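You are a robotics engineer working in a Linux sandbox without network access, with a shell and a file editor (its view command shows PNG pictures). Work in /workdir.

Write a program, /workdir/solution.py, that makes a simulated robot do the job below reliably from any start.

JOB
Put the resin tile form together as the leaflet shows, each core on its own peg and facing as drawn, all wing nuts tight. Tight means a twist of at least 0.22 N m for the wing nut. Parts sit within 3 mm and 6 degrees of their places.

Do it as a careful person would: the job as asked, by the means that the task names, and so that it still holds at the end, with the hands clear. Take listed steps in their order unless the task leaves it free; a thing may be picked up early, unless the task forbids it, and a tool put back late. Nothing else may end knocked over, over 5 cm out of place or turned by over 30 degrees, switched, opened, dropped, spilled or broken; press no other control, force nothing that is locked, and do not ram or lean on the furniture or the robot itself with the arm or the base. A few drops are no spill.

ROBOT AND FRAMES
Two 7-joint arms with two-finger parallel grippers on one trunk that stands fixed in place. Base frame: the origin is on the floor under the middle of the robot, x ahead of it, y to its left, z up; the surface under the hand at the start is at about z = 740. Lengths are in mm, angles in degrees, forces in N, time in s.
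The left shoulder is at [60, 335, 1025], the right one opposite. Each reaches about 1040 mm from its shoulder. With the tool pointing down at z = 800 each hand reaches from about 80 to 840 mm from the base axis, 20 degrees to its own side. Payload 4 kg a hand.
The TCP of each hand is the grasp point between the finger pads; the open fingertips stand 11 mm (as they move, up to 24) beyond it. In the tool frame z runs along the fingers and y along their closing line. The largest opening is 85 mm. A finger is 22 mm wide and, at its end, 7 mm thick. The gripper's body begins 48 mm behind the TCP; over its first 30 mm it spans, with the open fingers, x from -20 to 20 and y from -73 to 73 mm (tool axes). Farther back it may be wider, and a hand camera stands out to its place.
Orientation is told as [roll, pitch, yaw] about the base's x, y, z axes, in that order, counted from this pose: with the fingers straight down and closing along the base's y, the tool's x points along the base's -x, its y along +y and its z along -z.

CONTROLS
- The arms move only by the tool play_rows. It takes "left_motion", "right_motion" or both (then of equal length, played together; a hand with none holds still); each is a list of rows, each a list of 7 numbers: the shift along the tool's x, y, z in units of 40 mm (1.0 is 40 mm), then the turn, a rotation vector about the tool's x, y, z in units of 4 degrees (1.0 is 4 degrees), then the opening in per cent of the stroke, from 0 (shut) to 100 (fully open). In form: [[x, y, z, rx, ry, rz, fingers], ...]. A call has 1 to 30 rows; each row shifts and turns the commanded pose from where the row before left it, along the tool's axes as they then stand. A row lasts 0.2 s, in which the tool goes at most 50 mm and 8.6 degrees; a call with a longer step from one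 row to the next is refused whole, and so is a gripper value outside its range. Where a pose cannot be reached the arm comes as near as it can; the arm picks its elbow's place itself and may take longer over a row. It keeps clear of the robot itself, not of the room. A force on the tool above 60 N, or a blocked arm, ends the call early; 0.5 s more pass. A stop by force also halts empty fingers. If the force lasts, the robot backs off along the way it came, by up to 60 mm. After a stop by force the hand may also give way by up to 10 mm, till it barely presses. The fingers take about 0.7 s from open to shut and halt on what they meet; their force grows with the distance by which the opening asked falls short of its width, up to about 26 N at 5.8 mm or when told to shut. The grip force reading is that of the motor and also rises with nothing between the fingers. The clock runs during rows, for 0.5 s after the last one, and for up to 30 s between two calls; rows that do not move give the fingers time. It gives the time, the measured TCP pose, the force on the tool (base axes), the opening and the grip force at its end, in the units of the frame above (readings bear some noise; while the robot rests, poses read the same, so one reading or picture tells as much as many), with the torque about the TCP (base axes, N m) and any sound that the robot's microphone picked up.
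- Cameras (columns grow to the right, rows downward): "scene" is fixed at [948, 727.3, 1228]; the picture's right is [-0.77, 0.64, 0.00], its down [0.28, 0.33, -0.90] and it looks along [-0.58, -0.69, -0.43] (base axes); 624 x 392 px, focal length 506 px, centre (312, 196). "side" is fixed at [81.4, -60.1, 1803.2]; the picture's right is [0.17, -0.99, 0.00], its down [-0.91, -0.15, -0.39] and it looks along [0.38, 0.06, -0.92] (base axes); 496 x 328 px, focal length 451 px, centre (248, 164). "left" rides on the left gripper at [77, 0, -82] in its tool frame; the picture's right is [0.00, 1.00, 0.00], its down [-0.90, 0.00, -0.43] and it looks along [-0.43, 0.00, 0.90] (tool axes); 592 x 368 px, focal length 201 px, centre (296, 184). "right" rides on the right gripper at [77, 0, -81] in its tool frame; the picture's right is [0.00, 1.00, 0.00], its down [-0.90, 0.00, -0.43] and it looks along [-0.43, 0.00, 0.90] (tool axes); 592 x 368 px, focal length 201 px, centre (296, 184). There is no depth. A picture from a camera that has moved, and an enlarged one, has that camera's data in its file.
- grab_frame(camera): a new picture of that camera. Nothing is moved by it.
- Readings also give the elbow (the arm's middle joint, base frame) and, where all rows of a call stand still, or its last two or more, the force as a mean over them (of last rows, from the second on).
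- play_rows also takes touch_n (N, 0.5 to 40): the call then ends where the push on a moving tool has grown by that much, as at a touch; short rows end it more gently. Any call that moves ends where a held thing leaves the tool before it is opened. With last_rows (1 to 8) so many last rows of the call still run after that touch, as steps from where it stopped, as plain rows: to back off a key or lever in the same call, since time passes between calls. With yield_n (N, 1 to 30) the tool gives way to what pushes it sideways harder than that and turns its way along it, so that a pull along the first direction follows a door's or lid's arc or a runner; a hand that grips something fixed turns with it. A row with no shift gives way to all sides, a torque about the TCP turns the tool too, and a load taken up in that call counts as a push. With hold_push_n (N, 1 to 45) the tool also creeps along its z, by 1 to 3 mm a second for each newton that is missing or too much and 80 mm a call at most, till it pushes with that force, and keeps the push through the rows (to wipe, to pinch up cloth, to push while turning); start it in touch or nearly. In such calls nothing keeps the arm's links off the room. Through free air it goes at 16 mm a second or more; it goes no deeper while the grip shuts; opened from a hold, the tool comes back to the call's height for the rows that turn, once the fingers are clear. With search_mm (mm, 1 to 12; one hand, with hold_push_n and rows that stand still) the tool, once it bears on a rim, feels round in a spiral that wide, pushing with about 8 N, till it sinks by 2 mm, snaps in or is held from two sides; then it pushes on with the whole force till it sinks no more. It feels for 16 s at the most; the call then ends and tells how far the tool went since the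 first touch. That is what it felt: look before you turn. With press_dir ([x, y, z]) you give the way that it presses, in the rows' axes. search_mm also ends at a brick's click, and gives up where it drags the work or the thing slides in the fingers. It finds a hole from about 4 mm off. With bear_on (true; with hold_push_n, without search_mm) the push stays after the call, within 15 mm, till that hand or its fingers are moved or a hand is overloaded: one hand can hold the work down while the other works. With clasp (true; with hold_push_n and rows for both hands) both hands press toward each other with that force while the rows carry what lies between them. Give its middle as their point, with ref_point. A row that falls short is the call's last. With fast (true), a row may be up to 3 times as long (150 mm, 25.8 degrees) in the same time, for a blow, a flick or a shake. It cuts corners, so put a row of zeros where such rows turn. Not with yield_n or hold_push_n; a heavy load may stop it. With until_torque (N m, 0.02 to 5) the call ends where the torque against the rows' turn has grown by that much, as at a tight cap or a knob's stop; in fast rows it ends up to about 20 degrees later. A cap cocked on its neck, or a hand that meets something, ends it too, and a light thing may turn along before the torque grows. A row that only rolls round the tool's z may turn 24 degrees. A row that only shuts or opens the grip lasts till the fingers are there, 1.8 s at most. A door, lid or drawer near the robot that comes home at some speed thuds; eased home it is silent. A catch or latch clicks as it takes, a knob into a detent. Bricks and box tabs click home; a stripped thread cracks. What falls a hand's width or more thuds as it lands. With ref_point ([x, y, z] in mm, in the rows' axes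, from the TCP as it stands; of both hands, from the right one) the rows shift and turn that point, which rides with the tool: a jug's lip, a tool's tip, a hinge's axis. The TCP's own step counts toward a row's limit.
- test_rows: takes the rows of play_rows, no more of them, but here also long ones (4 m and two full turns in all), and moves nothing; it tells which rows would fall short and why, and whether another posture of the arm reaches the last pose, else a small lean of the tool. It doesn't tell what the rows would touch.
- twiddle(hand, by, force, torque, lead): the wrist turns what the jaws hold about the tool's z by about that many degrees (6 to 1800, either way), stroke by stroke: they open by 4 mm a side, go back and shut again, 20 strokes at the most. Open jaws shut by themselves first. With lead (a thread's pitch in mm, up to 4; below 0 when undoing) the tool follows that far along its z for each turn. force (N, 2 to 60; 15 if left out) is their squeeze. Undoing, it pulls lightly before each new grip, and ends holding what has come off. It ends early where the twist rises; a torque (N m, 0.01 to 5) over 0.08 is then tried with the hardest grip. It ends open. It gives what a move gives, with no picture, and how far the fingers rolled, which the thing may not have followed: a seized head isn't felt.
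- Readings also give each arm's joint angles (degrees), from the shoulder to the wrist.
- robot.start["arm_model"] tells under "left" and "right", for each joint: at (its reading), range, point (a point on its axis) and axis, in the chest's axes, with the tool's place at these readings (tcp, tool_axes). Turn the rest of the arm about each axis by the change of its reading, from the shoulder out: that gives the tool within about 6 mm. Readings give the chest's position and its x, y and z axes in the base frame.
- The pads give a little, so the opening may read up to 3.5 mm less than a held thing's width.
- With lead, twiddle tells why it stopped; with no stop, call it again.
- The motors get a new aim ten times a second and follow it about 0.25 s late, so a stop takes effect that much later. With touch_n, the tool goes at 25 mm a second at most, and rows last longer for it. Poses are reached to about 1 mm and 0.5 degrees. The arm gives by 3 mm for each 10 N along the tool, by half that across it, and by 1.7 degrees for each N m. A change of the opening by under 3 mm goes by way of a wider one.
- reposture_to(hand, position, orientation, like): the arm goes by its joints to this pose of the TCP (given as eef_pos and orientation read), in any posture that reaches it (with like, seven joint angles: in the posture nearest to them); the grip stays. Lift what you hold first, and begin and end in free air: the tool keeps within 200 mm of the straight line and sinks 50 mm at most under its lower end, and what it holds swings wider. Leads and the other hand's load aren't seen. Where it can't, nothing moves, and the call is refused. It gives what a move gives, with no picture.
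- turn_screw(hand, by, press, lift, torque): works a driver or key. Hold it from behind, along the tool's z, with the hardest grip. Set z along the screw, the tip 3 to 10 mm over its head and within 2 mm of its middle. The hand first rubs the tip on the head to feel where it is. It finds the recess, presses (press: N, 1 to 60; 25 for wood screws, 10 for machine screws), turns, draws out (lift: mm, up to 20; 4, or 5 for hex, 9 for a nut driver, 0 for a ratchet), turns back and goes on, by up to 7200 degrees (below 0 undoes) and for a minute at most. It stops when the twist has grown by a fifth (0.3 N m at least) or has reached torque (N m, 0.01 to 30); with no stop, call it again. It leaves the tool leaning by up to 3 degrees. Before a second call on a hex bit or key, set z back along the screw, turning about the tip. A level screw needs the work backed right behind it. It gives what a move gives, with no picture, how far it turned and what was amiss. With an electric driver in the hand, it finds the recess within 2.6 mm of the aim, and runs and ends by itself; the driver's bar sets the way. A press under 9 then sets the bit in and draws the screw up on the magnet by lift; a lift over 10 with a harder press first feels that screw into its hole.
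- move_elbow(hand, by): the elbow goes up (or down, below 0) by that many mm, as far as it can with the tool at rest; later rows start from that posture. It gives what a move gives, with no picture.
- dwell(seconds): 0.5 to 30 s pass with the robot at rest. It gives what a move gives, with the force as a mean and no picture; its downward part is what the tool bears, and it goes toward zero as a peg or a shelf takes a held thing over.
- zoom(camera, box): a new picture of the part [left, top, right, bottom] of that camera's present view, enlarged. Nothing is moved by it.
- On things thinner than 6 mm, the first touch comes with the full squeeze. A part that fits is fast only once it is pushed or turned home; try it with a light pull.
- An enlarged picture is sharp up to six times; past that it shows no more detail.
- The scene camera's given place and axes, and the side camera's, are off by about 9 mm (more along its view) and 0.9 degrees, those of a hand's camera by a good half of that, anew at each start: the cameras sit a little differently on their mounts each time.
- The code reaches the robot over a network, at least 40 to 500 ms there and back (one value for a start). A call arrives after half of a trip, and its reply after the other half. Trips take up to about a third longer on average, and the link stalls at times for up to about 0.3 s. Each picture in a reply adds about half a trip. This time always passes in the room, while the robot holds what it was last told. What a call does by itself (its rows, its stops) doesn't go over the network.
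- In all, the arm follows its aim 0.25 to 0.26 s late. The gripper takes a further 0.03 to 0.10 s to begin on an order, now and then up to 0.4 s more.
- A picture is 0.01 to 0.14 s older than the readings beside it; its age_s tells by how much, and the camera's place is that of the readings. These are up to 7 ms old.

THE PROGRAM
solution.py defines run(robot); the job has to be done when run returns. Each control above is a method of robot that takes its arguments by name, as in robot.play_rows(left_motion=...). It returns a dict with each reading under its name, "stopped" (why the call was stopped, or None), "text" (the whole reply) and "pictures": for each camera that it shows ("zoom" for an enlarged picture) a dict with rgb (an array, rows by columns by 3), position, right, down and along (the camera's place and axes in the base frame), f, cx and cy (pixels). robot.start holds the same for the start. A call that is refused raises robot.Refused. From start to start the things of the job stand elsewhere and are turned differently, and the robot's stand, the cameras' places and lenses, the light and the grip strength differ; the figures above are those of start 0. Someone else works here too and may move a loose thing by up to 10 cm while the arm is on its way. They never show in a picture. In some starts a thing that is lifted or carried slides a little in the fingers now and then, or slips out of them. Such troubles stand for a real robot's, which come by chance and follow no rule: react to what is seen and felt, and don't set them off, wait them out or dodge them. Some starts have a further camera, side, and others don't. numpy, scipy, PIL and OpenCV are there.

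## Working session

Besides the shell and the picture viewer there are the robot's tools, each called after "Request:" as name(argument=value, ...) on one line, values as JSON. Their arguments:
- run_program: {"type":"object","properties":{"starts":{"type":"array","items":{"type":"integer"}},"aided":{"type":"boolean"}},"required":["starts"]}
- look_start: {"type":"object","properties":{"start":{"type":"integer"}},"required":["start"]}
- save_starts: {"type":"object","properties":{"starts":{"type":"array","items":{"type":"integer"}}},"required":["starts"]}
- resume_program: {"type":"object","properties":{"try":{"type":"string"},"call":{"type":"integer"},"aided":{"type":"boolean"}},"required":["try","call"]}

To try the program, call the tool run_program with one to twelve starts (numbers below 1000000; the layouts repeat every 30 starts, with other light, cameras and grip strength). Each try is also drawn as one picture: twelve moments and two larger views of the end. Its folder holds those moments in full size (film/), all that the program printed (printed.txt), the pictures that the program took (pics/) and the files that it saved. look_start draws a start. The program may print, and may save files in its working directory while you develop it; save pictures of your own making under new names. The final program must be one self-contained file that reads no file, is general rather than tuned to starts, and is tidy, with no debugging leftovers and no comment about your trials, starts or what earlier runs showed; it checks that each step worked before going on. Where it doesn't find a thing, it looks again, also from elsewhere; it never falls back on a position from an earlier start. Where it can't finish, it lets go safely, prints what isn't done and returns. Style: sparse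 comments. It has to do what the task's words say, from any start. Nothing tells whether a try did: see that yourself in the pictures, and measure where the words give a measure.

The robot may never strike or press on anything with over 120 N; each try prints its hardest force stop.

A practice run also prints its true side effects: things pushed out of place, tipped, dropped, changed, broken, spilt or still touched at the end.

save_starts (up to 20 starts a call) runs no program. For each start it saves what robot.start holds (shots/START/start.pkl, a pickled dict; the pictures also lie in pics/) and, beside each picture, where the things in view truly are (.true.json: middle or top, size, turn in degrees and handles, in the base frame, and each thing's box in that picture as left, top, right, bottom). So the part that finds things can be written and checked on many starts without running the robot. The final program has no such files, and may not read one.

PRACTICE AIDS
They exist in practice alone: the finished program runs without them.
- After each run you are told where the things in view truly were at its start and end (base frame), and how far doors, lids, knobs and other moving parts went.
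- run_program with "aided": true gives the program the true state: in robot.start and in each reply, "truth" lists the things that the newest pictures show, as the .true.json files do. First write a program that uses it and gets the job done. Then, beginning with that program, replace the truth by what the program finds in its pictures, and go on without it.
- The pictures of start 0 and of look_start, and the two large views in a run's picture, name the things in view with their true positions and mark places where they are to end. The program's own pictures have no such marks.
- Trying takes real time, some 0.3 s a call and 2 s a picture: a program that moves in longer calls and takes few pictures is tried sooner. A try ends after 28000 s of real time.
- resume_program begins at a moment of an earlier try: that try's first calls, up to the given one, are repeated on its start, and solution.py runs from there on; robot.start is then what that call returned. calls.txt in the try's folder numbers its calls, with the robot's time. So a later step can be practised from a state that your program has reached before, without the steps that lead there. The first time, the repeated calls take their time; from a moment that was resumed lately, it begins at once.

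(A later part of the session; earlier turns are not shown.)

```bash
cd /workdir; ls; ls src tmp | head -80; wc -l src/*.py; cat src/a_head.py src/b_shapes.py
```

```text
lib0.py
lib1.py
pics
runs
shots
solution.py
src
start0
tmp
src:
a_head.py
b_shapes.py
c_arm.py
d_vision.py
e_planner.py

tmp:
_all.py
a.png
b.png
ba0.py
cal.pkl
cal0.npy
collect_main.py
dev.py
dm.py
geo.py
gr.py
m_left_0.png
m_left_1.png
m_left_2.png
m_right_0.png
m_right_1.png
m_right_2.png
m_scene_0.png
m_scene_1.png
m_scene_2.png
m_side_0.png
m_side_1.png
m_side_2.png
mm.py
mont.py
res.pkl
t1.py
t2.py
t3.py
t4.py
t5.py
t6.py
t7.py
t8.py
t9.py
truths.py
   92 src/a_head.py
  220 src/b_shapes.py
  145 src/c_arm.py
  289 src/d_vision.py
  206 src/e_planner.py
  952 total
"""Assembles the resin tile form: liner, walls, dividers, cores, clamp bars, wing nuts.

Poses are 4x4 matrices, lengths mm, angles degrees. The form's frame lies in the middle of the
base plate's top, x towards its back, y along its length.
"""
import collections
import functools
import itertools

import cv2
import numpy as np
from scipy import ndimage
from scipy.optimize import least_squares
from scipy.spatial import ConvexHull
from scipy.spatial.transform import Rotation

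X, Y, Z = np.eye(3)
ORIGIN = np.zeros(3)
DOWN = np.diag([-1.0, 1.0, -1.0])
inverse = np.linalg.inv


class Trouble(Exception):
    """A step did not work out; it may be tried again."""


# ---------------------------------------------------------------- geometry

def unit(v):
    v = np.asarray(v, float)
    return v / np.maximum(np.linalg.norm(v, axis=-1, keepdims=True), 1e-9)


def turn(vector):
    vector = np.array(vector, float)
    return Rotation.from_rotvec(vector.reshape(-1, 3), degrees=True).as_matrix().reshape(*vector.shape, 3)


def turn_vector(R):
    return Rotation.from_matrix(R).as_rotvec(degrees=True)


def pose(p=(0, 0, 0), R=np.eye(3)):
    T = np.zeros((*np.broadcast_shapes(np.shape(p)[:-1], np.shape(R)[:-2]), 4, 4))
    T[..., :3, :3], T[..., :3, 3], T[..., 3, 3] = R, p, 1
    return T


def apply(T, points):
    return np.asarray(points, float) @ T[:3, :3].T + T[:3, 3]


def shifted(T, by):
    return pose(T[..., :3, 3] + by, T[..., :3, :3])


def angle(a, b):
    return np.degrees(np.arccos(np.clip((unit(a) * unit(b)).sum(-1), -1, 1)))


def apart(A, B):
    """The distance and the angle between poses."""
    cosine = ((A[..., :3, :3] * B[..., :3, :3]).sum((-1, -2)) - 1) / 2
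    return np.linalg.norm(A[..., :3, 3] - B[..., :3, 3], axis=-1), np.degrees(np.arccos(np.clip(cosine, -1, 1)))


def wrap(degrees):
    return (degrees + 180) % 360 - 180


def heading(degrees):
    return np.array([np.cos(np.radians(degrees)), np.sin(np.radians(degrees)), 0.0])


def swing(a, b):
    """The rotation vector of the shortest turn from direction a to b."""
    return unit(np.cross(a, b)) * angle(a, b)[..., None]


def lean_and_yaw(R):
    lean = swing(-Z, R[:, 2])
    level = turn(-lean) @ R @ DOWN
    return lean, np.degrees(np.arctan2(level[1, 0], level[0, 0]))


def tool_turn(lean, yaw):
    return turn(lean) @ turn(np.multiply.outer(yaw, Z)) @ DOWN


def box_corners(low, high):
    return np.array(list(itertools.product(*zip(low, high))), float)


# ---------------------------------------------------------------- shapes

def circle(radius, x=0.0, y=0.0, sides=24):
    return np.array([radius * heading(a)[:2] + [x, y] for a in np.arange(sides) * 360 / sides])


def rectangle(length, width, x=0.0, y=0.0):
    return np.array([[1, 1], [-1, 1], [-1, -1], [1, -1]]) * [length / 2, width / 2] + [x, y]


def lifted(outline, z):
    return np.column_stack([outline, np.full(len(outline), float(z))])


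def spins(axis, count):
    return [turn(axis * 360 * k / count) for k in range(count)]


class Prism:
    """An outline, anticlockwise, drawn out along z, with holes or prints on its ends and a bevelled top."""

    def __init__(self, outline, low, high, top_marks=(), bottom_marks=(), bevel=0.0, worth=(0.5, 1, 1), frame=np.eye(4)):
        self.top, self.bottom, self.marks = lifted(outline, high), lifted(outline, low), (top_marks, bottom_marks)
        self.bevel, self.worth, self.frame = bevel, np.array(worth), frame
        local = np.vstack([self.top, self.bottom])
        self.corners = apply(frame, local)
        self.planes = np.unique(ConvexHull(self.corners).equations.round(6), axis=0)
        self.box = frame @ pose((local.min(0) + local.max(0)) / 2)
        self.half = np.ptp(local, axis=0) / 2

    def edges(self):
        """Two ends, two face normals, and what the edge counts with both faces, the first or the second in sight."""
        def rim(loop, first, second, worth):
            return zip(loop, np.roll(loop, -1, 0), *np.broadcast_arrays(first, second, worth, loop)[:3])

        def outward(loop):
            return unit(np.cross(np.roll(loop, -1, 0) - loop, Z))

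        sides, shoulder = outward(self.top), self.top - self.bevel * Z
        before, sharp, smooth = np.roll(sides, 1, 0), self.worth, self.worth * [0, 1, 1]
        yield from rim(self.bottom, -Z, sides, sharp)
        if self.bevel:
            inset = self.bevel * (sides + before) / (1 + (sides * before).sum(1, keepdims=True))
            yield from rim(self.top - inset, Z, unit(sides + Z), sharp)
            yield from rim(shoulder, unit(sides + Z), sides, smooth)
        else:
            yield from rim(self.top, Z, sides, sharp)
        for marks, end, cap in zip(self.marks, (self.top, self.bottom), (Z, -Z)):
            for mark in marks:
                loop = lifted(mark, end[0, 2])
                yield from rim(loop, cap, -outward(loop), (2, 2, 0))
        for a, b, first, second in zip(self.bottom, shoulder, before, sides):
            bulging = sharp if angle(first, second) > 35 and not self.bevel else smooth
            yield a, b, first, second, bulging if np.cross(first, second)[2] > 0 else (0.3, 0, 0)


Pinch = collections.namedtuple('Pinch', 'axis width middle half offsets penalty', defaults=((0,), 0))


class Shape:
    """prisms give the edges, solids the convex pieces, rests the ways it can lie (the right one first).

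    A pinch is a pair of faces to hold it by; topples is the lean from which it still falls into a rest.
    keys counts the turns that look alike although the hidden square socket differs.
    """

    def __init__(self, name, prisms, solids=None, colour=None, symmetries=(np.eye(3),), rests=(np.eye(3),),
                 pinches=(), topples=0, keys=1):
        self.name, self.prisms, self.solids, self.colour = name, prisms, solids or prisms, colour
        self.symmetries, self.rests = np.array(symmetries), np.array(rests)
        self.pinches, self.topples, self.keys = pinches, topples, keys
        corners = np.vstack([solid.corners for solid in self.solids])
        self.corners = corners[ConvexHull(corners).vertices]
        self.radius, self.bounds = np.linalg.norm(corners, axis=1).max(), np.array([corners.min(0), corners.max(0)])
        self.inside = 0.6 * self.solids[0].corners + 0.4 * self.solids[0].corners.mean(0)

    def edges(self):
        """Samples of the edges: point, direction, two face normals, worth."""
        samples = []
        for prism in self.prisms:
            R = prism.frame[:3, :3]
            for a, b, first, second, worth in prism.edges():
                length = np.linalg.norm(b - a)
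                count = int(length / (1.2 + self.radius / 30)) + 1
                samples += [(apply(prism.frame, a + (b - a) * (k + 0.5) / count), R @ unit(b - a), R @ first,
                             R @ second, np.multiply(worth, length / count)) for k in range(count)]
        edges = np.array(samples)
        for solid in self.solids if len(self.prisms) > 1 else ():
            edges = edges[(edges[:, 0] @ solid.planes[:, :3].T + solid.planes[:, 3]).max(1) > -0.5]
        return edges

    def sketch(self):
        """Fewer samples that stand for all of them."""
        count = int(np.clip(2 * self.radius, 100, 200))
        worth = self.edges[:, 4].sum(1) * np.sqrt(1.001 - (self.edges[:, 2] * self.edges[:, 3]).sum(1))
        chosen = np.searchsorted(np.cumsum(worth), (np.arange(count) + 0.5) * worth.sum() / count)
        sketch = self.edges[chosen]
        sketch[:, 4] *= worth.sum() / count / worth[chosen, None]
        return sketch


class Thing:
    def __init__(self, shape, T, score=0.0, evidence=0.0):
        self.shape, self.T, self.score, self.evidence = shape, T, score, evidence
        self.tried, self.moves = set(), 0

    @property
    def centre(self):
        return self.T[:3, 3]

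    @property
    def corners(self):
        return apply(self.T, self.shape.corners)


def block(x, y, z):
    return Prism(rectangle(x[1] - x[0], y[1] - y[0], np.mean(x), np.mean(y)), *z)


FLIPS = [np.eye(3), turn(180 * X), turn(180 * Y), turn(180 * Z)]
PEGS = (75, 25, -25, -75)
GROOVES = (100, 50, 0, -50, -100)
STUDS = [(x, y) for y in (117, -117) for x in (36, -36)]
TABLE, MAT, STUD_TOP = -30, -15, 57

stripes = [rectangle(8.4, 70.4, -52, y) for y in (75.1, -75.1)]
PLATE = Shape('base plate',
              [Prism(rectangle(119.4, 279.4), MAT, 0, stripes, worth=(0, 0.15, 0.15))]
              + [Prism(rectangle(7.8, 7.8, 0, y), 0, 18, bevel=1.15, worth=(3, 1, 1)) for y in PEGS]
              + [Prism(circle(2.8, x, y, 16), 0, STUD_TOP, bevel=0.7, worth=(4, 1, 1)) for x, y in STUDS],
              colour='grey')

BOARD = Shape('board', [block((-180, 140), (-420, 420), (TABLE, MAT)), block((33, 117), (-387, -191), (MAT, -7)),
                        block((-126, 86), (288, 342), (MAT, -8))]
              + [block(x, (-105, 105), (MAT, -7)) for x in ((-71.5, -61.5), (61.5, 71.5))]
              + [block((-45, 45), y, (MAT, -7)) for y in ((-151.5, -141.5), (141.5, 151.5))])

TABLETOP = Shape('table', [block((-900, 900), (-1500, 1500), (TABLE - 200, TABLE))])

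PLAN, PLAN_SCALE = np.array([133.8, -106, 0]), 0.434
LEAFLET = Shape('leaflet', [Prism(rectangle(420, 297), -2, 0,
                                  [rectangle(121, 51.8, *PLAN[:2]), rectangle(402, 86, 0, -13), rectangle(134, 260, 0, -13)])],
                rests=[turn(60 * X)])

liner_holes = [rectangle(9.7, 9.7, x) for x in PEGS]
LINER = Shape('liner', [Prism(rectangle(212, 54), -3.7, 3.7, liner_holes, liner_holes)], colour='pink',
              symmetries=FLIPS, pinches=[Pinch(Y, 54, ORIGIN, (20, 0, 4), (0, 40))], topples=30)

wall_holes = [circle(3.6, x) for x in (117, -117)]
wall_outline = [(-129.9, 8), (-129.9, -8), (129.9, -8), (129.9, 8)] + [
    (x + dx, y) for x in GROOVES for dx, y in ((3.7, 8), (3.7, 3), (-3.7, 3), (-3.7, 8))]
WALL = Shape('wall', [Prism(wall_outline, -16.6, 16.6, wall_holes, wall_holes)], colour='grey',
             symmetries=spins(Y, 2), rests=[np.eye(3), turn(90 * X), turn(-90 * X)], topples=12,
             pinches=[Pinch(Y, 16, ORIGIN, (20, 0, 17), (0, 25, -25, 75, -75)),
                      Pinch(Z, 34, ORIGIN, (20, 8, 0), (0, 40, -40, 80, -80))])

DIVIDER = Shape('divider', [Prism(rectangle(63.8, 5.9), -12.8, 12.8)], colour='grey', symmetries=FLIPS,
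                rests=[np.eye(3), turn(90 * X)], topples=0,
                pinches=[Pinch(Y, 6, ORIGIN, (16, 0, 13), (0, 16)), Pinch(X, 64, ORIGIN, (0, 3, 13)),
                         Pinch(Z, 26, ORIGIN, (12, 3, 0), (0, 20))])

bar_holes = [circle(4.05, x) for x in (36, -36)]
bar_outline = [3 * heading(90 * k + a)[:2] + c for k, c in enumerate(rectangle(93.6, 15.6)) for a in (0, 30, 60, 90)]
BAR = Shape('clamp bar', [Prism(bar_outline, -4.85, 4.85, bar_holes, bar_holes)], symmetries=FLIPS,
            rests=[np.eye(3), turn(90 * X)], topples=40,
            pinches=[Pinch(Y, 22, ORIGIN, (13, 0, 5), (0, 18, -18, 35, -35)),
                     Pinch(Z, 10, ORIGIN, (13, 11, 0), (0, 35, -35))])

wing = [(5.8, 0.6), (6.9, -5.7), (15.1, -2), (16.6, 3.1), (16.8, 6.6), (15.6, 8.5), (12.1, 8.9), (8.6, 7.9)]
NUT = Shape('wing nut',
            [Prism(circle(7.5), -9, -1, [], [circle(3.3)]),
             Prism(circle(5.5, sides=12), -2, 0, [circle(3.3)], worth=(0, 0.3, 0.3))]
            + [Prism(wing, -1.65, 1.65, frame=pose(R=R @ turn(90 * X))) for R in spins(Z, 2)],
            symmetries=spins(Z, 2), rests=[np.eye(3), turn(121 * X)], topples=28,
            pinches=[Pinch(Y, 15, -5 * Z, (0, 0, 4)), Pinch(X, 33.6, 5 * Z, (0, 1.5, 2.5))])


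def core(colour, outline, sides, lies, pinches, solids=None):
    prisms = [Prism(outline, -19.8, 19.8, bottom_marks=[rectangle(9.2, 9.2)])]
    rests = [np.eye(3)] + [turn(90 * Y) @ turn(Z * a) for a in lies] + [turn(180 * X)]
    pinches = pinches + [Pinch(Z, 40, ORIGIN, (7, 7, 0))]
    return Shape(f'{colour} core', prisms, solids, colour, spins(Z, sides), rests, pinches, 8, sides // np.gcd(sides, 4))


triangle = [R[:2, :2] @ (14.65, y) for R in spins(Z, 3) for y in (-1.75, 1.75)]
cross = [R[:2, :2] @ p for R in spins(Z, 4) for p in ((13.8, -6.8), (13.8, 6.8), (6.8, 6.8))]
TRIANGLE = core('red', triangle, 3, [60, 180, 300],
                [Pinch(X, 23.5, 2.9 * X, (0, 1.7, 20)), Pinch(Y, 27.1, -5.8 * X, (0, 0, 20), penalty=2)])
ROUND = core('green', circle(13), 24, [0, 30, 60], [Pinch(Y, 26, ORIGIN, (0, 0, 20))])
DIAMOND = core('yellow', circle(15.4, sides=4), 4, [45], [Pinch(heading(45), 22, ORIGIN, (8, 8, 20))],
               [Prism(rectangle(21.8, 21.8), -19.8, 19.8, frame=pose(R=turn(45 * Z)))])
CROSS = core('blue', cross, 4, [0, 45],
             [Pinch(Y, 27.6, ORIGIN, (6.8, 0, 20)), Pinch(heading(45), 29.1, ORIGIN, (0, 0, 20), penalty=1)],
             [Prism(rectangle(*size), -19.8, 19.8) for size in ((27.6, 13.6), (13.6, 27.6))])
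CORES = [TRIANGLE, ROUND, DIAMOND, CROSS]


def fingertip(width):
    """How far the fingertips stand beyond the TCP at this opening."""
    return np.sqrt(57.15 ** 2 - (width / 2 - 5.2) ** 2) - 32.7


def gripper_boxes(width, gap=0.0):
    """Low and high corners in the tool frame, the four of the fingers first; gap opens each finger further."""
    tip, inner, outer = fingertip(width), width / 2, width / 2 + gap
    finger = np.array([[(-11, inner, tip - 38), (11, outer + 7.5, tip)],
                       [(-7.5, inner, tip - 46), (7.5, outer + 14.3, tip - 6.5)]])
    links = max(outer + 34, 68)
    return np.vstack([finger, np.sort(finger * [1, -1, 1], axis=1),
                      [[(-21, -links, -98), (21, links, fingertip(2 * outer) - 42)],
                       [(-56, -20, -123), (0, 20, -81)], [(60, -28, -120), (101, 28, -78)],
                       [(-42, -46, -168), (81, 46, -100)], [(-49, -49, -360), (49, 49, -160)]]])


@functools.lru_cache
def fingers(width):
    return Shape('fingers', [block(*box.T) for box in gripper_boxes(width)[:4]])
```

```bash
cd /workdir; cat src/c_arm.py
```

```text
# ---------------------------------------------------------------- arms

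def camera_pose(picture):
    u, _, v = np.linalg.svd(np.array([picture['right'], picture['down'], picture['along']]).T)
    return pose(picture['position'], u @ v)


class Arm:
    def __init__(self, robot, name):
        self.robot, self.name, self.reading = robot, name, robot.start
        self.side = 1 if name == 'left' else -1
        self.aim, self.opening = self.tool, 85.0
        self.held = self.grasp = None
        model = robot.start['arm_model'][name]
        joints = np.array(model['point']) + robot.start['chest position']
        self.shoulder = joints[1]
        self.upper = np.linalg.norm(joints[3] - joints[1])
        self.fore = np.linalg.norm(joints[5] - joints[3])
        self.hand = np.linalg.norm(np.array(model['tcp']) - model['point'][5])
        self.lens = robot.start['pictures'][name]
        self.mount = inverse(self.tool) @ camera_pose(self.lens)
        self.mount_error = np.eye(4)
        self.home = pose([380, self.side * 480, 1030], tool_turn(ORIGIN, self.side * 90))

    def read(self, key):
        return np.array(self.reading[f'{self.name}_{key}'], float)

    @property
    def tool(self):
        R = Rotation.from_euler('xyz', self.read('orientation'), degrees=True).as_matrix()
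        return pose(self.read('eef_pos'), R @ DOWN)

    @property
    def width(self):
        return float(self.read('grip_width'))

    @property
    def twist(self):
        return self.side * self.read('joint angles')[6]

    def posture(self, tools):
        """Wrist place, spare reach, wrist bend and wrist twist at tool poses, with the elbow up and out."""
        x, y, z, p = np.moveaxis(tools[..., :3, :], -1, 0)
        wrist = p - self.hand * z
        length, e = np.linalg.norm(wrist - self.shoulder, axis=-1), unit(wrist - self.shoulder)
        spare = np.minimum(self.upper + self.fore - length, length - 270)
        d = np.minimum(length, self.upper + self.fore - 0.1)[..., None]
        along = (self.upper ** 2 - self.fore ** 2 + d ** 2) / (2 * d)
        up = unit(Z - e * e[..., 2:])
        up = unit(up - 0.47 * self.side * np.cross(e, up))
        forearm = e * (d - along) - up * np.sqrt(np.maximum(self.upper ** 2 - along ** 2, 0))
        return wrist, spare, angle(forearm, z), np.degrees(np.arctan2(-(forearm * y).sum(-1), (forearm * x).sum(-1)))

    def strain(self, tools):
        """A cost for nearness to the arm's limits; infinite out of reach."""
        wrist, spare, bend, twist = self.posture(tools)
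        reached = ((spare > 5) & (bend > 22) & (bend < 113) & (np.abs(twist) < 160)
                   & ((wrist[..., 0] > 240) | (wrist[..., 2] > 1010)) & (self.side * wrist[..., 1] > -240))
        cost = sum(np.maximum(excess, 0) / 15 for excess in (30 - spare, np.abs(twist) - 135, 40 - bend, bend - 103))
        return np.where(reached, cost, np.inf)

    def route(self, goals, step, spin):
        """Poses from the present aim through the goals, turning the way that keeps the wrist in its range."""
        poses, twist = [self.aim], self.twist
        for goal in goals:
            (lean0, yaw0), (lean1, yaw1) = lean_and_yaw(poses[-1][:3, :3]), lean_and_yaw(goal[:3, :3])
            yaw = wrap(yaw1 - yaw0)
            if apart(poses[-1], goal)[1] > 10:
                wanted = twist - self.posture(goal)[3]
                yaw = wanted + wrap(yaw - wanted)
            twist -= yaw
            start, shift = poses[-1][:3, 3], goal[:3, 3] - poses[-1][:3, 3]
            count = int(max(np.linalg.norm(shift) / step, (abs(yaw) + np.linalg.norm(lean1 - lean0)) / spin)) + 1
            poses += [pose(start + s * shift, tool_turn(lean0 + s * (lean1 - lean0), yaw0 + s * yaw))
                      for s in np.arange(1, count + 1) / count]
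        return np.array(poses)

    def row(self, shift=ORIGIN, spin=ORIGIN):
        return [float(v) for v in (*shift / 40, *spin / 4, min(self.opening / 0.85, 100))]

    def rows(self, poses):
        return [self.row(T[:3, 3], turn_vector(T[:3, :3])) for T in inverse(poses[:-1]) @ poses[1:]]

    def play(self, rows, **options):
        """Returns whether a touch, a twist or a search cut the rows short; any other stop is trouble."""
        for first in range(0, len(rows), 30):
            batch = rows[first:first + 30]
            self.reading = self.robot.play_rows(**{f'{self.name}_motion': batch}, **options)
            for row in np.array(batch):
                self.aim = self.aim @ pose(40 * row[:3], turn(4 * row[3:6]))
            stopped = self.reading['stopped']
            if stopped or 'hold_push_n' in options or 'commanded pose is now' in self.reading['text']:
                self.aim = self.tool
            if stopped and ('left the tool' in stopped or not {'touch_n', 'until_torque', 'hold_push_n'} & set(options)):
                raise Trouble(stopped)
            if stopped:
                return True
        return False

    def can_follow(self, goals):
        for step, spin in ((100, 20), (200, 40), (400, 80), (800, 160)):
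            rows = self.rows(self.route(goals, step, spin))
            if len(rows) <= 30:
                break
        try:
            return 'every row is in reach' in self.robot.test_rows(**{f'{self.name}_motion': rows})['text']
        except self.robot.Refused:
            return False

    def go(self, *goals, step=40, settle=1, **options):
        rows = self.rows(self.route(goals, step, 17 if options.get('fast') else 8))
        return self.play(rows + [self.row()] * settle, **options)

    def feel(self, goal, force):
        """Goes towards the goal; returns whether something was touched on the way."""
        return self.go(goal, step=5, settle=0, touch_n=force)

    def grip(self, opening):
        self.opening = opening
        self.play([self.row()])

    def pixels(self, tools, points):
        to_camera = inverse(tools @ self.mount @ self.mount_error)[..., None, :3, :]
        q = (to_camera[..., :3] @ points[..., None])[..., 0] + to_camera[..., 3]
        return q[..., :2] / np.maximum(q[..., 2:], 1) * self.lens['f'] + [self.lens['cx'], self.lens['cy']]

    def framing(self, tools, points):
        """A cost for how small the points show; infinite if they are cut off or lie behind the fingers."""
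        size = np.array(self.lens['rgb'].shape[1::-1])
        finger_row = self.pixels(np.eye(4), np.array([[11.0, 0, 13]]))[0, 1]
        uv = self.pixels(tools, points)
        free = ((uv > 0) & (uv < [size[0], min(finger_row, size[1])])).all((-1, -2))
        span = np.ptp(uv, axis=-2) / size
        return np.where(free, np.log(span.max(-1) / span.min(-1)), np.inf)

    def picture(self, points):
        """An enlarged picture that takes in the points."""
        size = np.array(self.lens['rgb'].shape[1::-1])
        uv = np.clip(self.pixels(self.tool, points), 0, size)
        half = size / 2 * np.clip((np.ptp(uv, axis=0) / size).max(), 1 / 6, 1)
        middle = np.clip((uv.min(0) + uv.max(0)) / 2, half, size - half)
        box = [float(v) for v in (*(middle - half), *(middle + half))]
        return View(self.robot.zoom(camera=self.name, box=box)['pictures']['zoom'], self)
```

```bash
cd /workdir; cat src/d_vision.py
```

```text
# ---------------------------------------------------------------- seeing

BINS = 12
COLOURS = {'red': (3, 14, 0.3, 1), 'green': (120, 22, 0.33, 1), 'yellow': (48, 15, 0.4, 1),
           'blue': (217, 25, 0.25, 1), 'pink': (335, 35, 0.03, 0.6), 'grey': (0, 180, 0, 0.27)}
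LOOSE = np.diag([0.05, 0.05, 0.05, 0.005, 0.005, 0.005])
random = np.random.default_rng(0)


class View:
    def __init__(self, picture, arm):
        self.rgb, self.f, self.arm = picture['rgb'], picture['f'], arm
        self.middle = np.array([picture['cx'], picture['cy']]) - 0.5
        self.size = np.array(self.rgb.shape[1::-1])
        self.tool = camera_pose(picture) @ inverse(arm.mount)
        self.fingers = Thing(fingers(round(arm.width)), self.tool)
        self.novelty = 1.0

    @property
    def camera(self):
        return self.tool @ self.arm.mount @ self.arm.mount_error

    def project(self, points):
        q = apply(inverse(self.camera), points)
        return q[..., :2] / np.maximum(q[..., 2:], 1) * self.f + self.middle

    def rays(self, uv):
        uv = (np.asarray(uv, float) - self.middle) / self.f
        return np.concatenate([uv, np.ones_like(uv[..., :1])], -1) @ self.camera[:3, :3].T

    def on_level(self, uv, z):
        rays, eye = self.rays(uv), self.camera[:3, 3]
        return eye + rays * ((z - eye[2]) / np.minimum(rays[..., 2], -1e-3))[..., None]

    def shows(self, uv):
        return ((uv > 1) & (uv < self.size - 2)).all(-1)

    def pixel(self, uv):
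        uv = np.clip(uv + 0.5, 0, self.size - 1).astype(int)
        return uv[..., 1], uv[..., 0]

    def edges(self):
        """Edge points: places, directions, strengths, and for each pixel and direction the nearest one."""
        lab = cv2.cvtColor(self.rgb.astype(np.float32) / 255, cv2.COLOR_RGB2Lab)
        lab = cv2.GaussianBlur(lab, (0, 0), 0.9 + self.f / 2500)
        gx, gy = (cv2.Scharr(lab, cv2.CV_32F, *order) / 32 for order in ((1, 0), (0, 1)))
        xx, yy, xy = ((a * b).sum(2) for a, b in ((gx, gx), (gy, gy), (gx, gy)))
        slope = np.sqrt((xx + yy + np.hypot(xx - yy, 2 * xy)) / 2)
        across = np.arctan2(2 * xy, xx - yy) / 2
        floor = max(2.5 * np.median(slope), 0.7)
        v, u = np.nonzero(slope > floor)
        normal = np.array([np.sin(across[v, u]), np.cos(across[v, u])])
        here = slope[v, u]
        back, on, *aside = (ndimage.map_coordinates(slope, [v, u] + k * normal, order=1, mode='nearest')
                            for k in (-1, 1, -4, 4, -6, 6))
        crest = (here > back) & (here >= on) & (np.minimum(*aside[:2]) < 0.6 * here) & (np.max(aside, 0) < 4 * here)
        offset = (back - on) / np.minimum(back + on - 2 * here, -1e-6) / 2
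        places = ([v, u] + offset * normal)[::-1].T[crest]
        v, u = v[crest], u[crest]
        directions = across[v, u] + np.pi / 2
        nearest = np.zeros((BINS, *slope.shape), np.int32)
        for k in range(BINS):
            chosen = np.flatnonzero(np.abs(np.cos(directions - k * np.pi / BINS)) > np.cos(1.1 * np.pi / BINS))
            if len(chosen):
                blank = np.ones(slope.shape, np.uint8)
                blank[v[chosen], u[chosen]] = 0
                labels = cv2.distanceTransformWithLabels(blank, cv2.DIST_L2, 5, labelType=cv2.DIST_LABEL_PIXEL)[1]
                nearest[k] = 1 + chosen[labels - 1]
        strengths = np.minimum(here[crest] / (3 * floor), 1)
        return np.vstack([[-1e4, -1e4], places]), np.append(0, directions), np.append(0, strengths), nearest

    def hsv(self):
        return cv2.cvtColor(cv2.GaussianBlur(self.rgb.astype(np.float32) / 255, (0, 0), 1), cv2.COLOR_RGB2HSV)

    def coloured(self, colour, uv):
        hue, saturation, value = np.moveaxis(self.hsv[self.pixel(uv)], -1, 0)
        middle, spread, least, most = COLOURS[colour]
        return (np.abs(wrap(hue - middle)) <= spread) & (saturation >= least) & (saturation <= most)

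    def discount(self, things):
        """Makes the edges that known things account for count less."""
        mask = np.zeros(self.rgb.shape[:2], np.uint8)
        for thing in things:
            for solid in thing.shape.solids:
                uv = np.clip(self.project(apply(thing.T, solid.corners)), -2e4, 2e4).round().astype(np.int32)
                if np.sort(solid.half)[1] < 20:
                    cv2.fillConvexPoly(mask, cv2.convexHull(uv), 1)
                else:
                    cv2.polylines(mask, [cv2.convexHull(uv), uv[:len(uv) // 2]], True, 1)
        mask = cv2.dilate(mask, np.ones((7, 7), np.uint8))
        self.novelty = 1 - 0.75 * mask[self.pixel(self.edges[0])]

    def match(self, edges, poses):
        """For each pose and edge sample: place and image normal (camera axes), miss, weight, strength."""
        local = inverse(self.camera) @ poses
        R, p = local[:, :3, :3].astype(np.float32), local[:, :3, 3:].astype(np.float32)
        point, tangent, first, second, worth = edges.astype(np.float32).transpose(1, 2, 0)
        q, t = (R @ point + p).transpose(1, 0, 2), (R @ tangent).transpose(1, 0, 2)
        eye = -(p.transpose(0, 2, 1) @ R)[:, 0]
        a, b = (eye @ n > (n * point).sum(0) for n in (first, second))
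        depth = np.maximum(q[2], 1)
        x, y = q[0] / depth, q[1] / depth
        dx, dy = t[0] - x * t[2], t[1] - y * t[2]
        length = np.hypot(dx, dy) + 1e-6
        uv = np.stack([x, y], -1) * self.f + self.middle.astype(np.float32)
        weight = np.where(a, np.where(b, worth[0], worth[1]), b * worth[2]) * length
        places, _, strengths, nearest = self.edges
        k = nearest[(np.rint(np.arctan2(dy, dx) * BINS / np.pi).astype(int) % BINS, *self.pixel(uv))]
        gap = places[k] - uv
        nx, ny = -dy / length, dx / length
        across = gap[..., 0] * nx + gap[..., 1] * ny
        miss = np.hypot(across, np.maximum(np.abs(gap[..., 0] * ny - gap[..., 1] * nx) - 1, 0))
        scale = depth / self.f
        return Match(q, np.stack([nx, ny, -nx * x - ny * y]), across * scale, miss * scale, scale,
                     weight * self.shows(uv), weight.sum(1), (strengths * self.novelty)[k])


class Match(collections.namedtuple('Match', 'place normal across miss scale weight whole strength')):
    def credit(self, slack):
        return self.strength * np.exp(-0.5 * self.miss ** 2 / (slack ** 2 + (0.7 * self.scale) ** 2))

    def equations(self, slack, camera, pivots):
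        """Least-squares terms for a shift and a turn about the pivots, in base axes."""
        normal = np.moveaxis(self.normal, 0, -1) @ camera[:3, :3].T
        lever = apply(camera, np.moveaxis(self.place, 0, -1)) - pivots[:, None]
        rows = np.concatenate([normal, np.radians(np.cross(lever, normal))], -1)
        weighted = (rows * (self.weight * self.credit(slack))[..., None]).transpose(0, 2, 1)
        return weighted @ rows, (weighted @ self.across[..., None])[..., 0]


def hidden(points, eye, things):
    covered = np.zeros(len(points), bool)
    for thing in things:
        local = inverse(thing.T)
        start, end = apply(local, points), apply(local, eye)
        for solid in thing.shape.solids:
            depth = start @ solid.planes[:, :3].T + solid.planes[:, 3] + 0.4
            rate = (end - start) @ solid.planes[:, :3].T + 1e-9
            enter = np.where(rate < 0, -depth / rate, 0).max(1, initial=0)
            covered |= enter < np.where(rate > 0, -depth / rate, 1).min(1, initial=1)
    return covered


def moved(poses, steps):
    result = poses.copy()
    result[:, :3, :3] = turn(steps[:, 3:]) @ poses[:, :3, :3]
    result[:, :3, 3] += steps[:, :3]
    return result


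def align(poses, sights, slacks, stiffness):
    """Pulls poses onto the edges in the views. sights pairs each view with the model edges to use."""
    total = np.zeros((len(poses), 6))
    for slack in slacks:
        A, b = np.tile(stiffness, (len(poses), 1, 1)), -total @ stiffness
        for view, edges in sights:
            terms = view.match(edges, poses).equations(slack, view.camera, poses[:, :3, 3])
            A, b = A + terms[0], b + terms[1]
        step = np.linalg.solve(A, b[..., None])[..., 0]
        poses, total = moved(poses, step), total + step
    return poses


def rate(shape, poses, sights, slack):
    """For each pose: the share of its edges and colour that the views bear out, and the sum of the evidence."""
    found, expected, whole, tinted, seen = np.zeros((5, len(poses)))
    inside = (poses[:, :3, :3] @ shape.inside.T + poses[:, :3, 3:]).transpose(0, 2, 1)
    for view, edges in sights:
        match = view.match(edges, poses)
        found += (match.weight * match.credit(slack)).sum(1)
        expected += match.weight.sum(1)
        whole += match.whole / len(sights)
        if shape.colour:
            uv = view.project(inside)
            tinted += (view.coloured(shape.colour, uv) & view.shows(uv)).sum(1)
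            seen += view.shows(uv).sum(1)
    found *= np.minimum(0.3 + tinted / np.maximum(seen, 1), 1) if shape.colour else 1
    expected = np.maximum(expected, 0.8 * whole + 1)
    return found / expected, found - 0.4 * expected


def in_sight(shape, T, views, others=()):
    points, sights = apply(T, shape.edges[:, 0]), []
    for view in views:
        framed = np.flatnonzero(view.shows(view.project(points)))
        if len(framed):
            edges = shape.edges.copy()
            blockers = [Thing(shape, T), view.fingers, *others]
            edges[framed[hidden(points[framed], view.camera[:3, 3], blockers)], 4] = 0
            sights.append((view, edges))
    return sights


def fit(shape, T, views, others=(), slacks=(2, 1), stiffness=LOOSE):
    """Refines a pose that is roughly right."""
    for stage in (np.repeat(slacks, 3), (0.6, 0.5, 0.4, 0.3, 0.3, 0.3)):
        sights = in_sight(shape, T, views, others)
        if not sights:
            return Thing(shape, T)
        T = align(T[None], sights, stage, stiffness)[0]
    score, evidence = rate(shape, T[None], sights, 0.5)
    return Thing(shape, T, score[0], evidence[0])


def guesses(shape, view, allowed, count, floors):
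    """Poses that lay a random edge of the shape onto a random edge point of the view."""
    places, directions, strengths, _ = view.edges
    along = np.column_stack([np.cos(directions), np.sin(directions)])
    spots = view.on_level(places, np.mean(floors))
    chance = strengths * view.novelty ** 2 * allowed(spots, shape.radius + 10)
    if not chance.any():
        return []
    if shape.colour:
        aside = 3 * along[:, ::-1] * [1, -1]
        chance *= 0.05 + (view.coloured(shape.colour, places + aside) | view.coloured(shape.colour, places - aside))
    k = random.choice(len(places), count, p=chance / chance.sum())
    R = np.array(shape.rests)[random.integers(len(shape.rests), size=count)]
    tilt = random.normal(size=(count, 3)) * [1, min(1, 15 / shape.radius), 0]
    R = turn(tilt * random.choice([0, 20], (count, 1))) @ R
    sample = shape.sketch[random.integers(len(shape.sketch), size=(count, 4))]
    ahead = np.abs(np.einsum('hj,hkj->hk', R[:, 2], sample[:, :, 1])) - 0.3 * np.einsum('hj,hkj->hk', R[:, 2], sample[:, :, 2])
    point, tangent = np.einsum('hij,hkj->khi', R, sample[np.arange(count), ahead.argmin(1), :2])
    height = random.choice(floors, count) - (R[:, 2] @ shape.corners.T).min(1) + point[:, 2]
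    spot = view.on_level(places[k], height)
    way = view.on_level(places[k] + along[k], height) - spot
    yaw = np.degrees(np.arctan2(way[:, 1], way[:, 0]) - np.arctan2(tangent[:, 1], tangent[:, 0]))
    spin = turn(np.outer(yaw + random.choice([0, 180], count), Z))
    poses = np.tile(np.eye(4), (count, 1, 1))
    poses[:, :3, :3], poses[:, :3, 3] = spin @ R, spot - np.einsum('hij,hj->hi', spin, point)
    return poses[allowed(poses[:, :3, 3])]


def distinct(shape, poses, scores, count, apart):
    """The best poses that differ from each other."""
    corners = poses[:, :3, :3] @ shape.inside.T + poses[:, :3, 3:]
    twins = np.array([poses[:, :3, :3] @ R @ shape.inside.T + poses[:, :3, 3:] for R in shape.symmetries])
    scores, chosen = scores.copy(), []
    while len(chosen) < count and scores.max() > 0:
        chosen.append(scores.argmax())
        scores[np.linalg.norm(twins - corners[chosen[-1]], axis=2).max(2).min(0) < apart] = 0
    return poses[chosen]


def search(shape, views, allowed, floors, others=(), count=6, effort=1.0):
    """Likely poses of a shape, the best first. allowed tells which centres may be."""
    sights, seeds, found = [(view, shape.sketch) for view in views], [], []
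    coarse = 1.5 + shape.radius / 50
    for view in views:
        view.discount([view.fingers, *others])
    for sight in sights:
        poses = guesses(shape, sight[0], allowed, int(8000 * effort), floors)
        if len(poses):
            poses = poses[np.argsort(-rate(shape, poses, [sight], coarse)[0])[:500]]
            seeds.append(distinct(shape, poses, rate(shape, poses, sights, coarse)[0], 40, 3))
    if seeds:
        poses = align(np.concatenate(seeds), sights, coarse * np.array([2, 2, 1.5, 1, 1, 0.7, 0.5, 0.4]), 4 * LOOSE)
        scores = rate(shape, poses, sights, 0.8)[0] * allowed(poses[:, :3, 3])
        found = [fit(shape, T, views, others, (1,)) for T in distinct(shape, poses, scores, count, 3)]
    for view in views:
        view.novelty = 1.0
    return sorted(found, key=lambda thing: -thing.evidence)


def calibrate(sightings, arms):
    """Finds the plate's pose and how the cameras sit on the hands from several views of the plate."""
    local, weights = [], []
    for view, T in sightings:
        match = view.match(in_sight(PLATE, T, [view])[0][1], T[None])
        weights.append(np.linalg.cholesky(match.equations(0.5, view.camera, T[None, :3, 3])[0][0] + LOOSE).T)
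        local.append(inverse(view.camera) @ T)
    first = sightings[0][1]
    start = np.append(first[:3, 3], np.degrees(np.arctan2(first[1, 0], first[0, 0])))

    def misfit(values):
        plate, errors = pose(values[:3], turn(values[3] * Z)), values[4:].reshape(-1, 6)
        for arm, error in zip(arms, errors):
            arm.mount_error = pose(error[:3], turn(error[3:]))
        terms = [(errors / [6, 6, 6, 0.6, 0.6, 0.6]).ravel()]
        for (view, _), seen, weight in zip(sightings, local, weights):
            T = view.camera @ seen
            terms.append(weight @ np.append(T[:3, 3] - plate[:3, 3], turn_vector(T[:3, :3] @ plate[:3, :3].T)))
        return np.concatenate(terms)

    values = least_squares(misfit, np.append(start, np.zeros(6 * len(arms))), loss='soft_l1', f_scale=3).x
    misfit(values)
    return pose(values[:3], turn(values[3] * Z))
```

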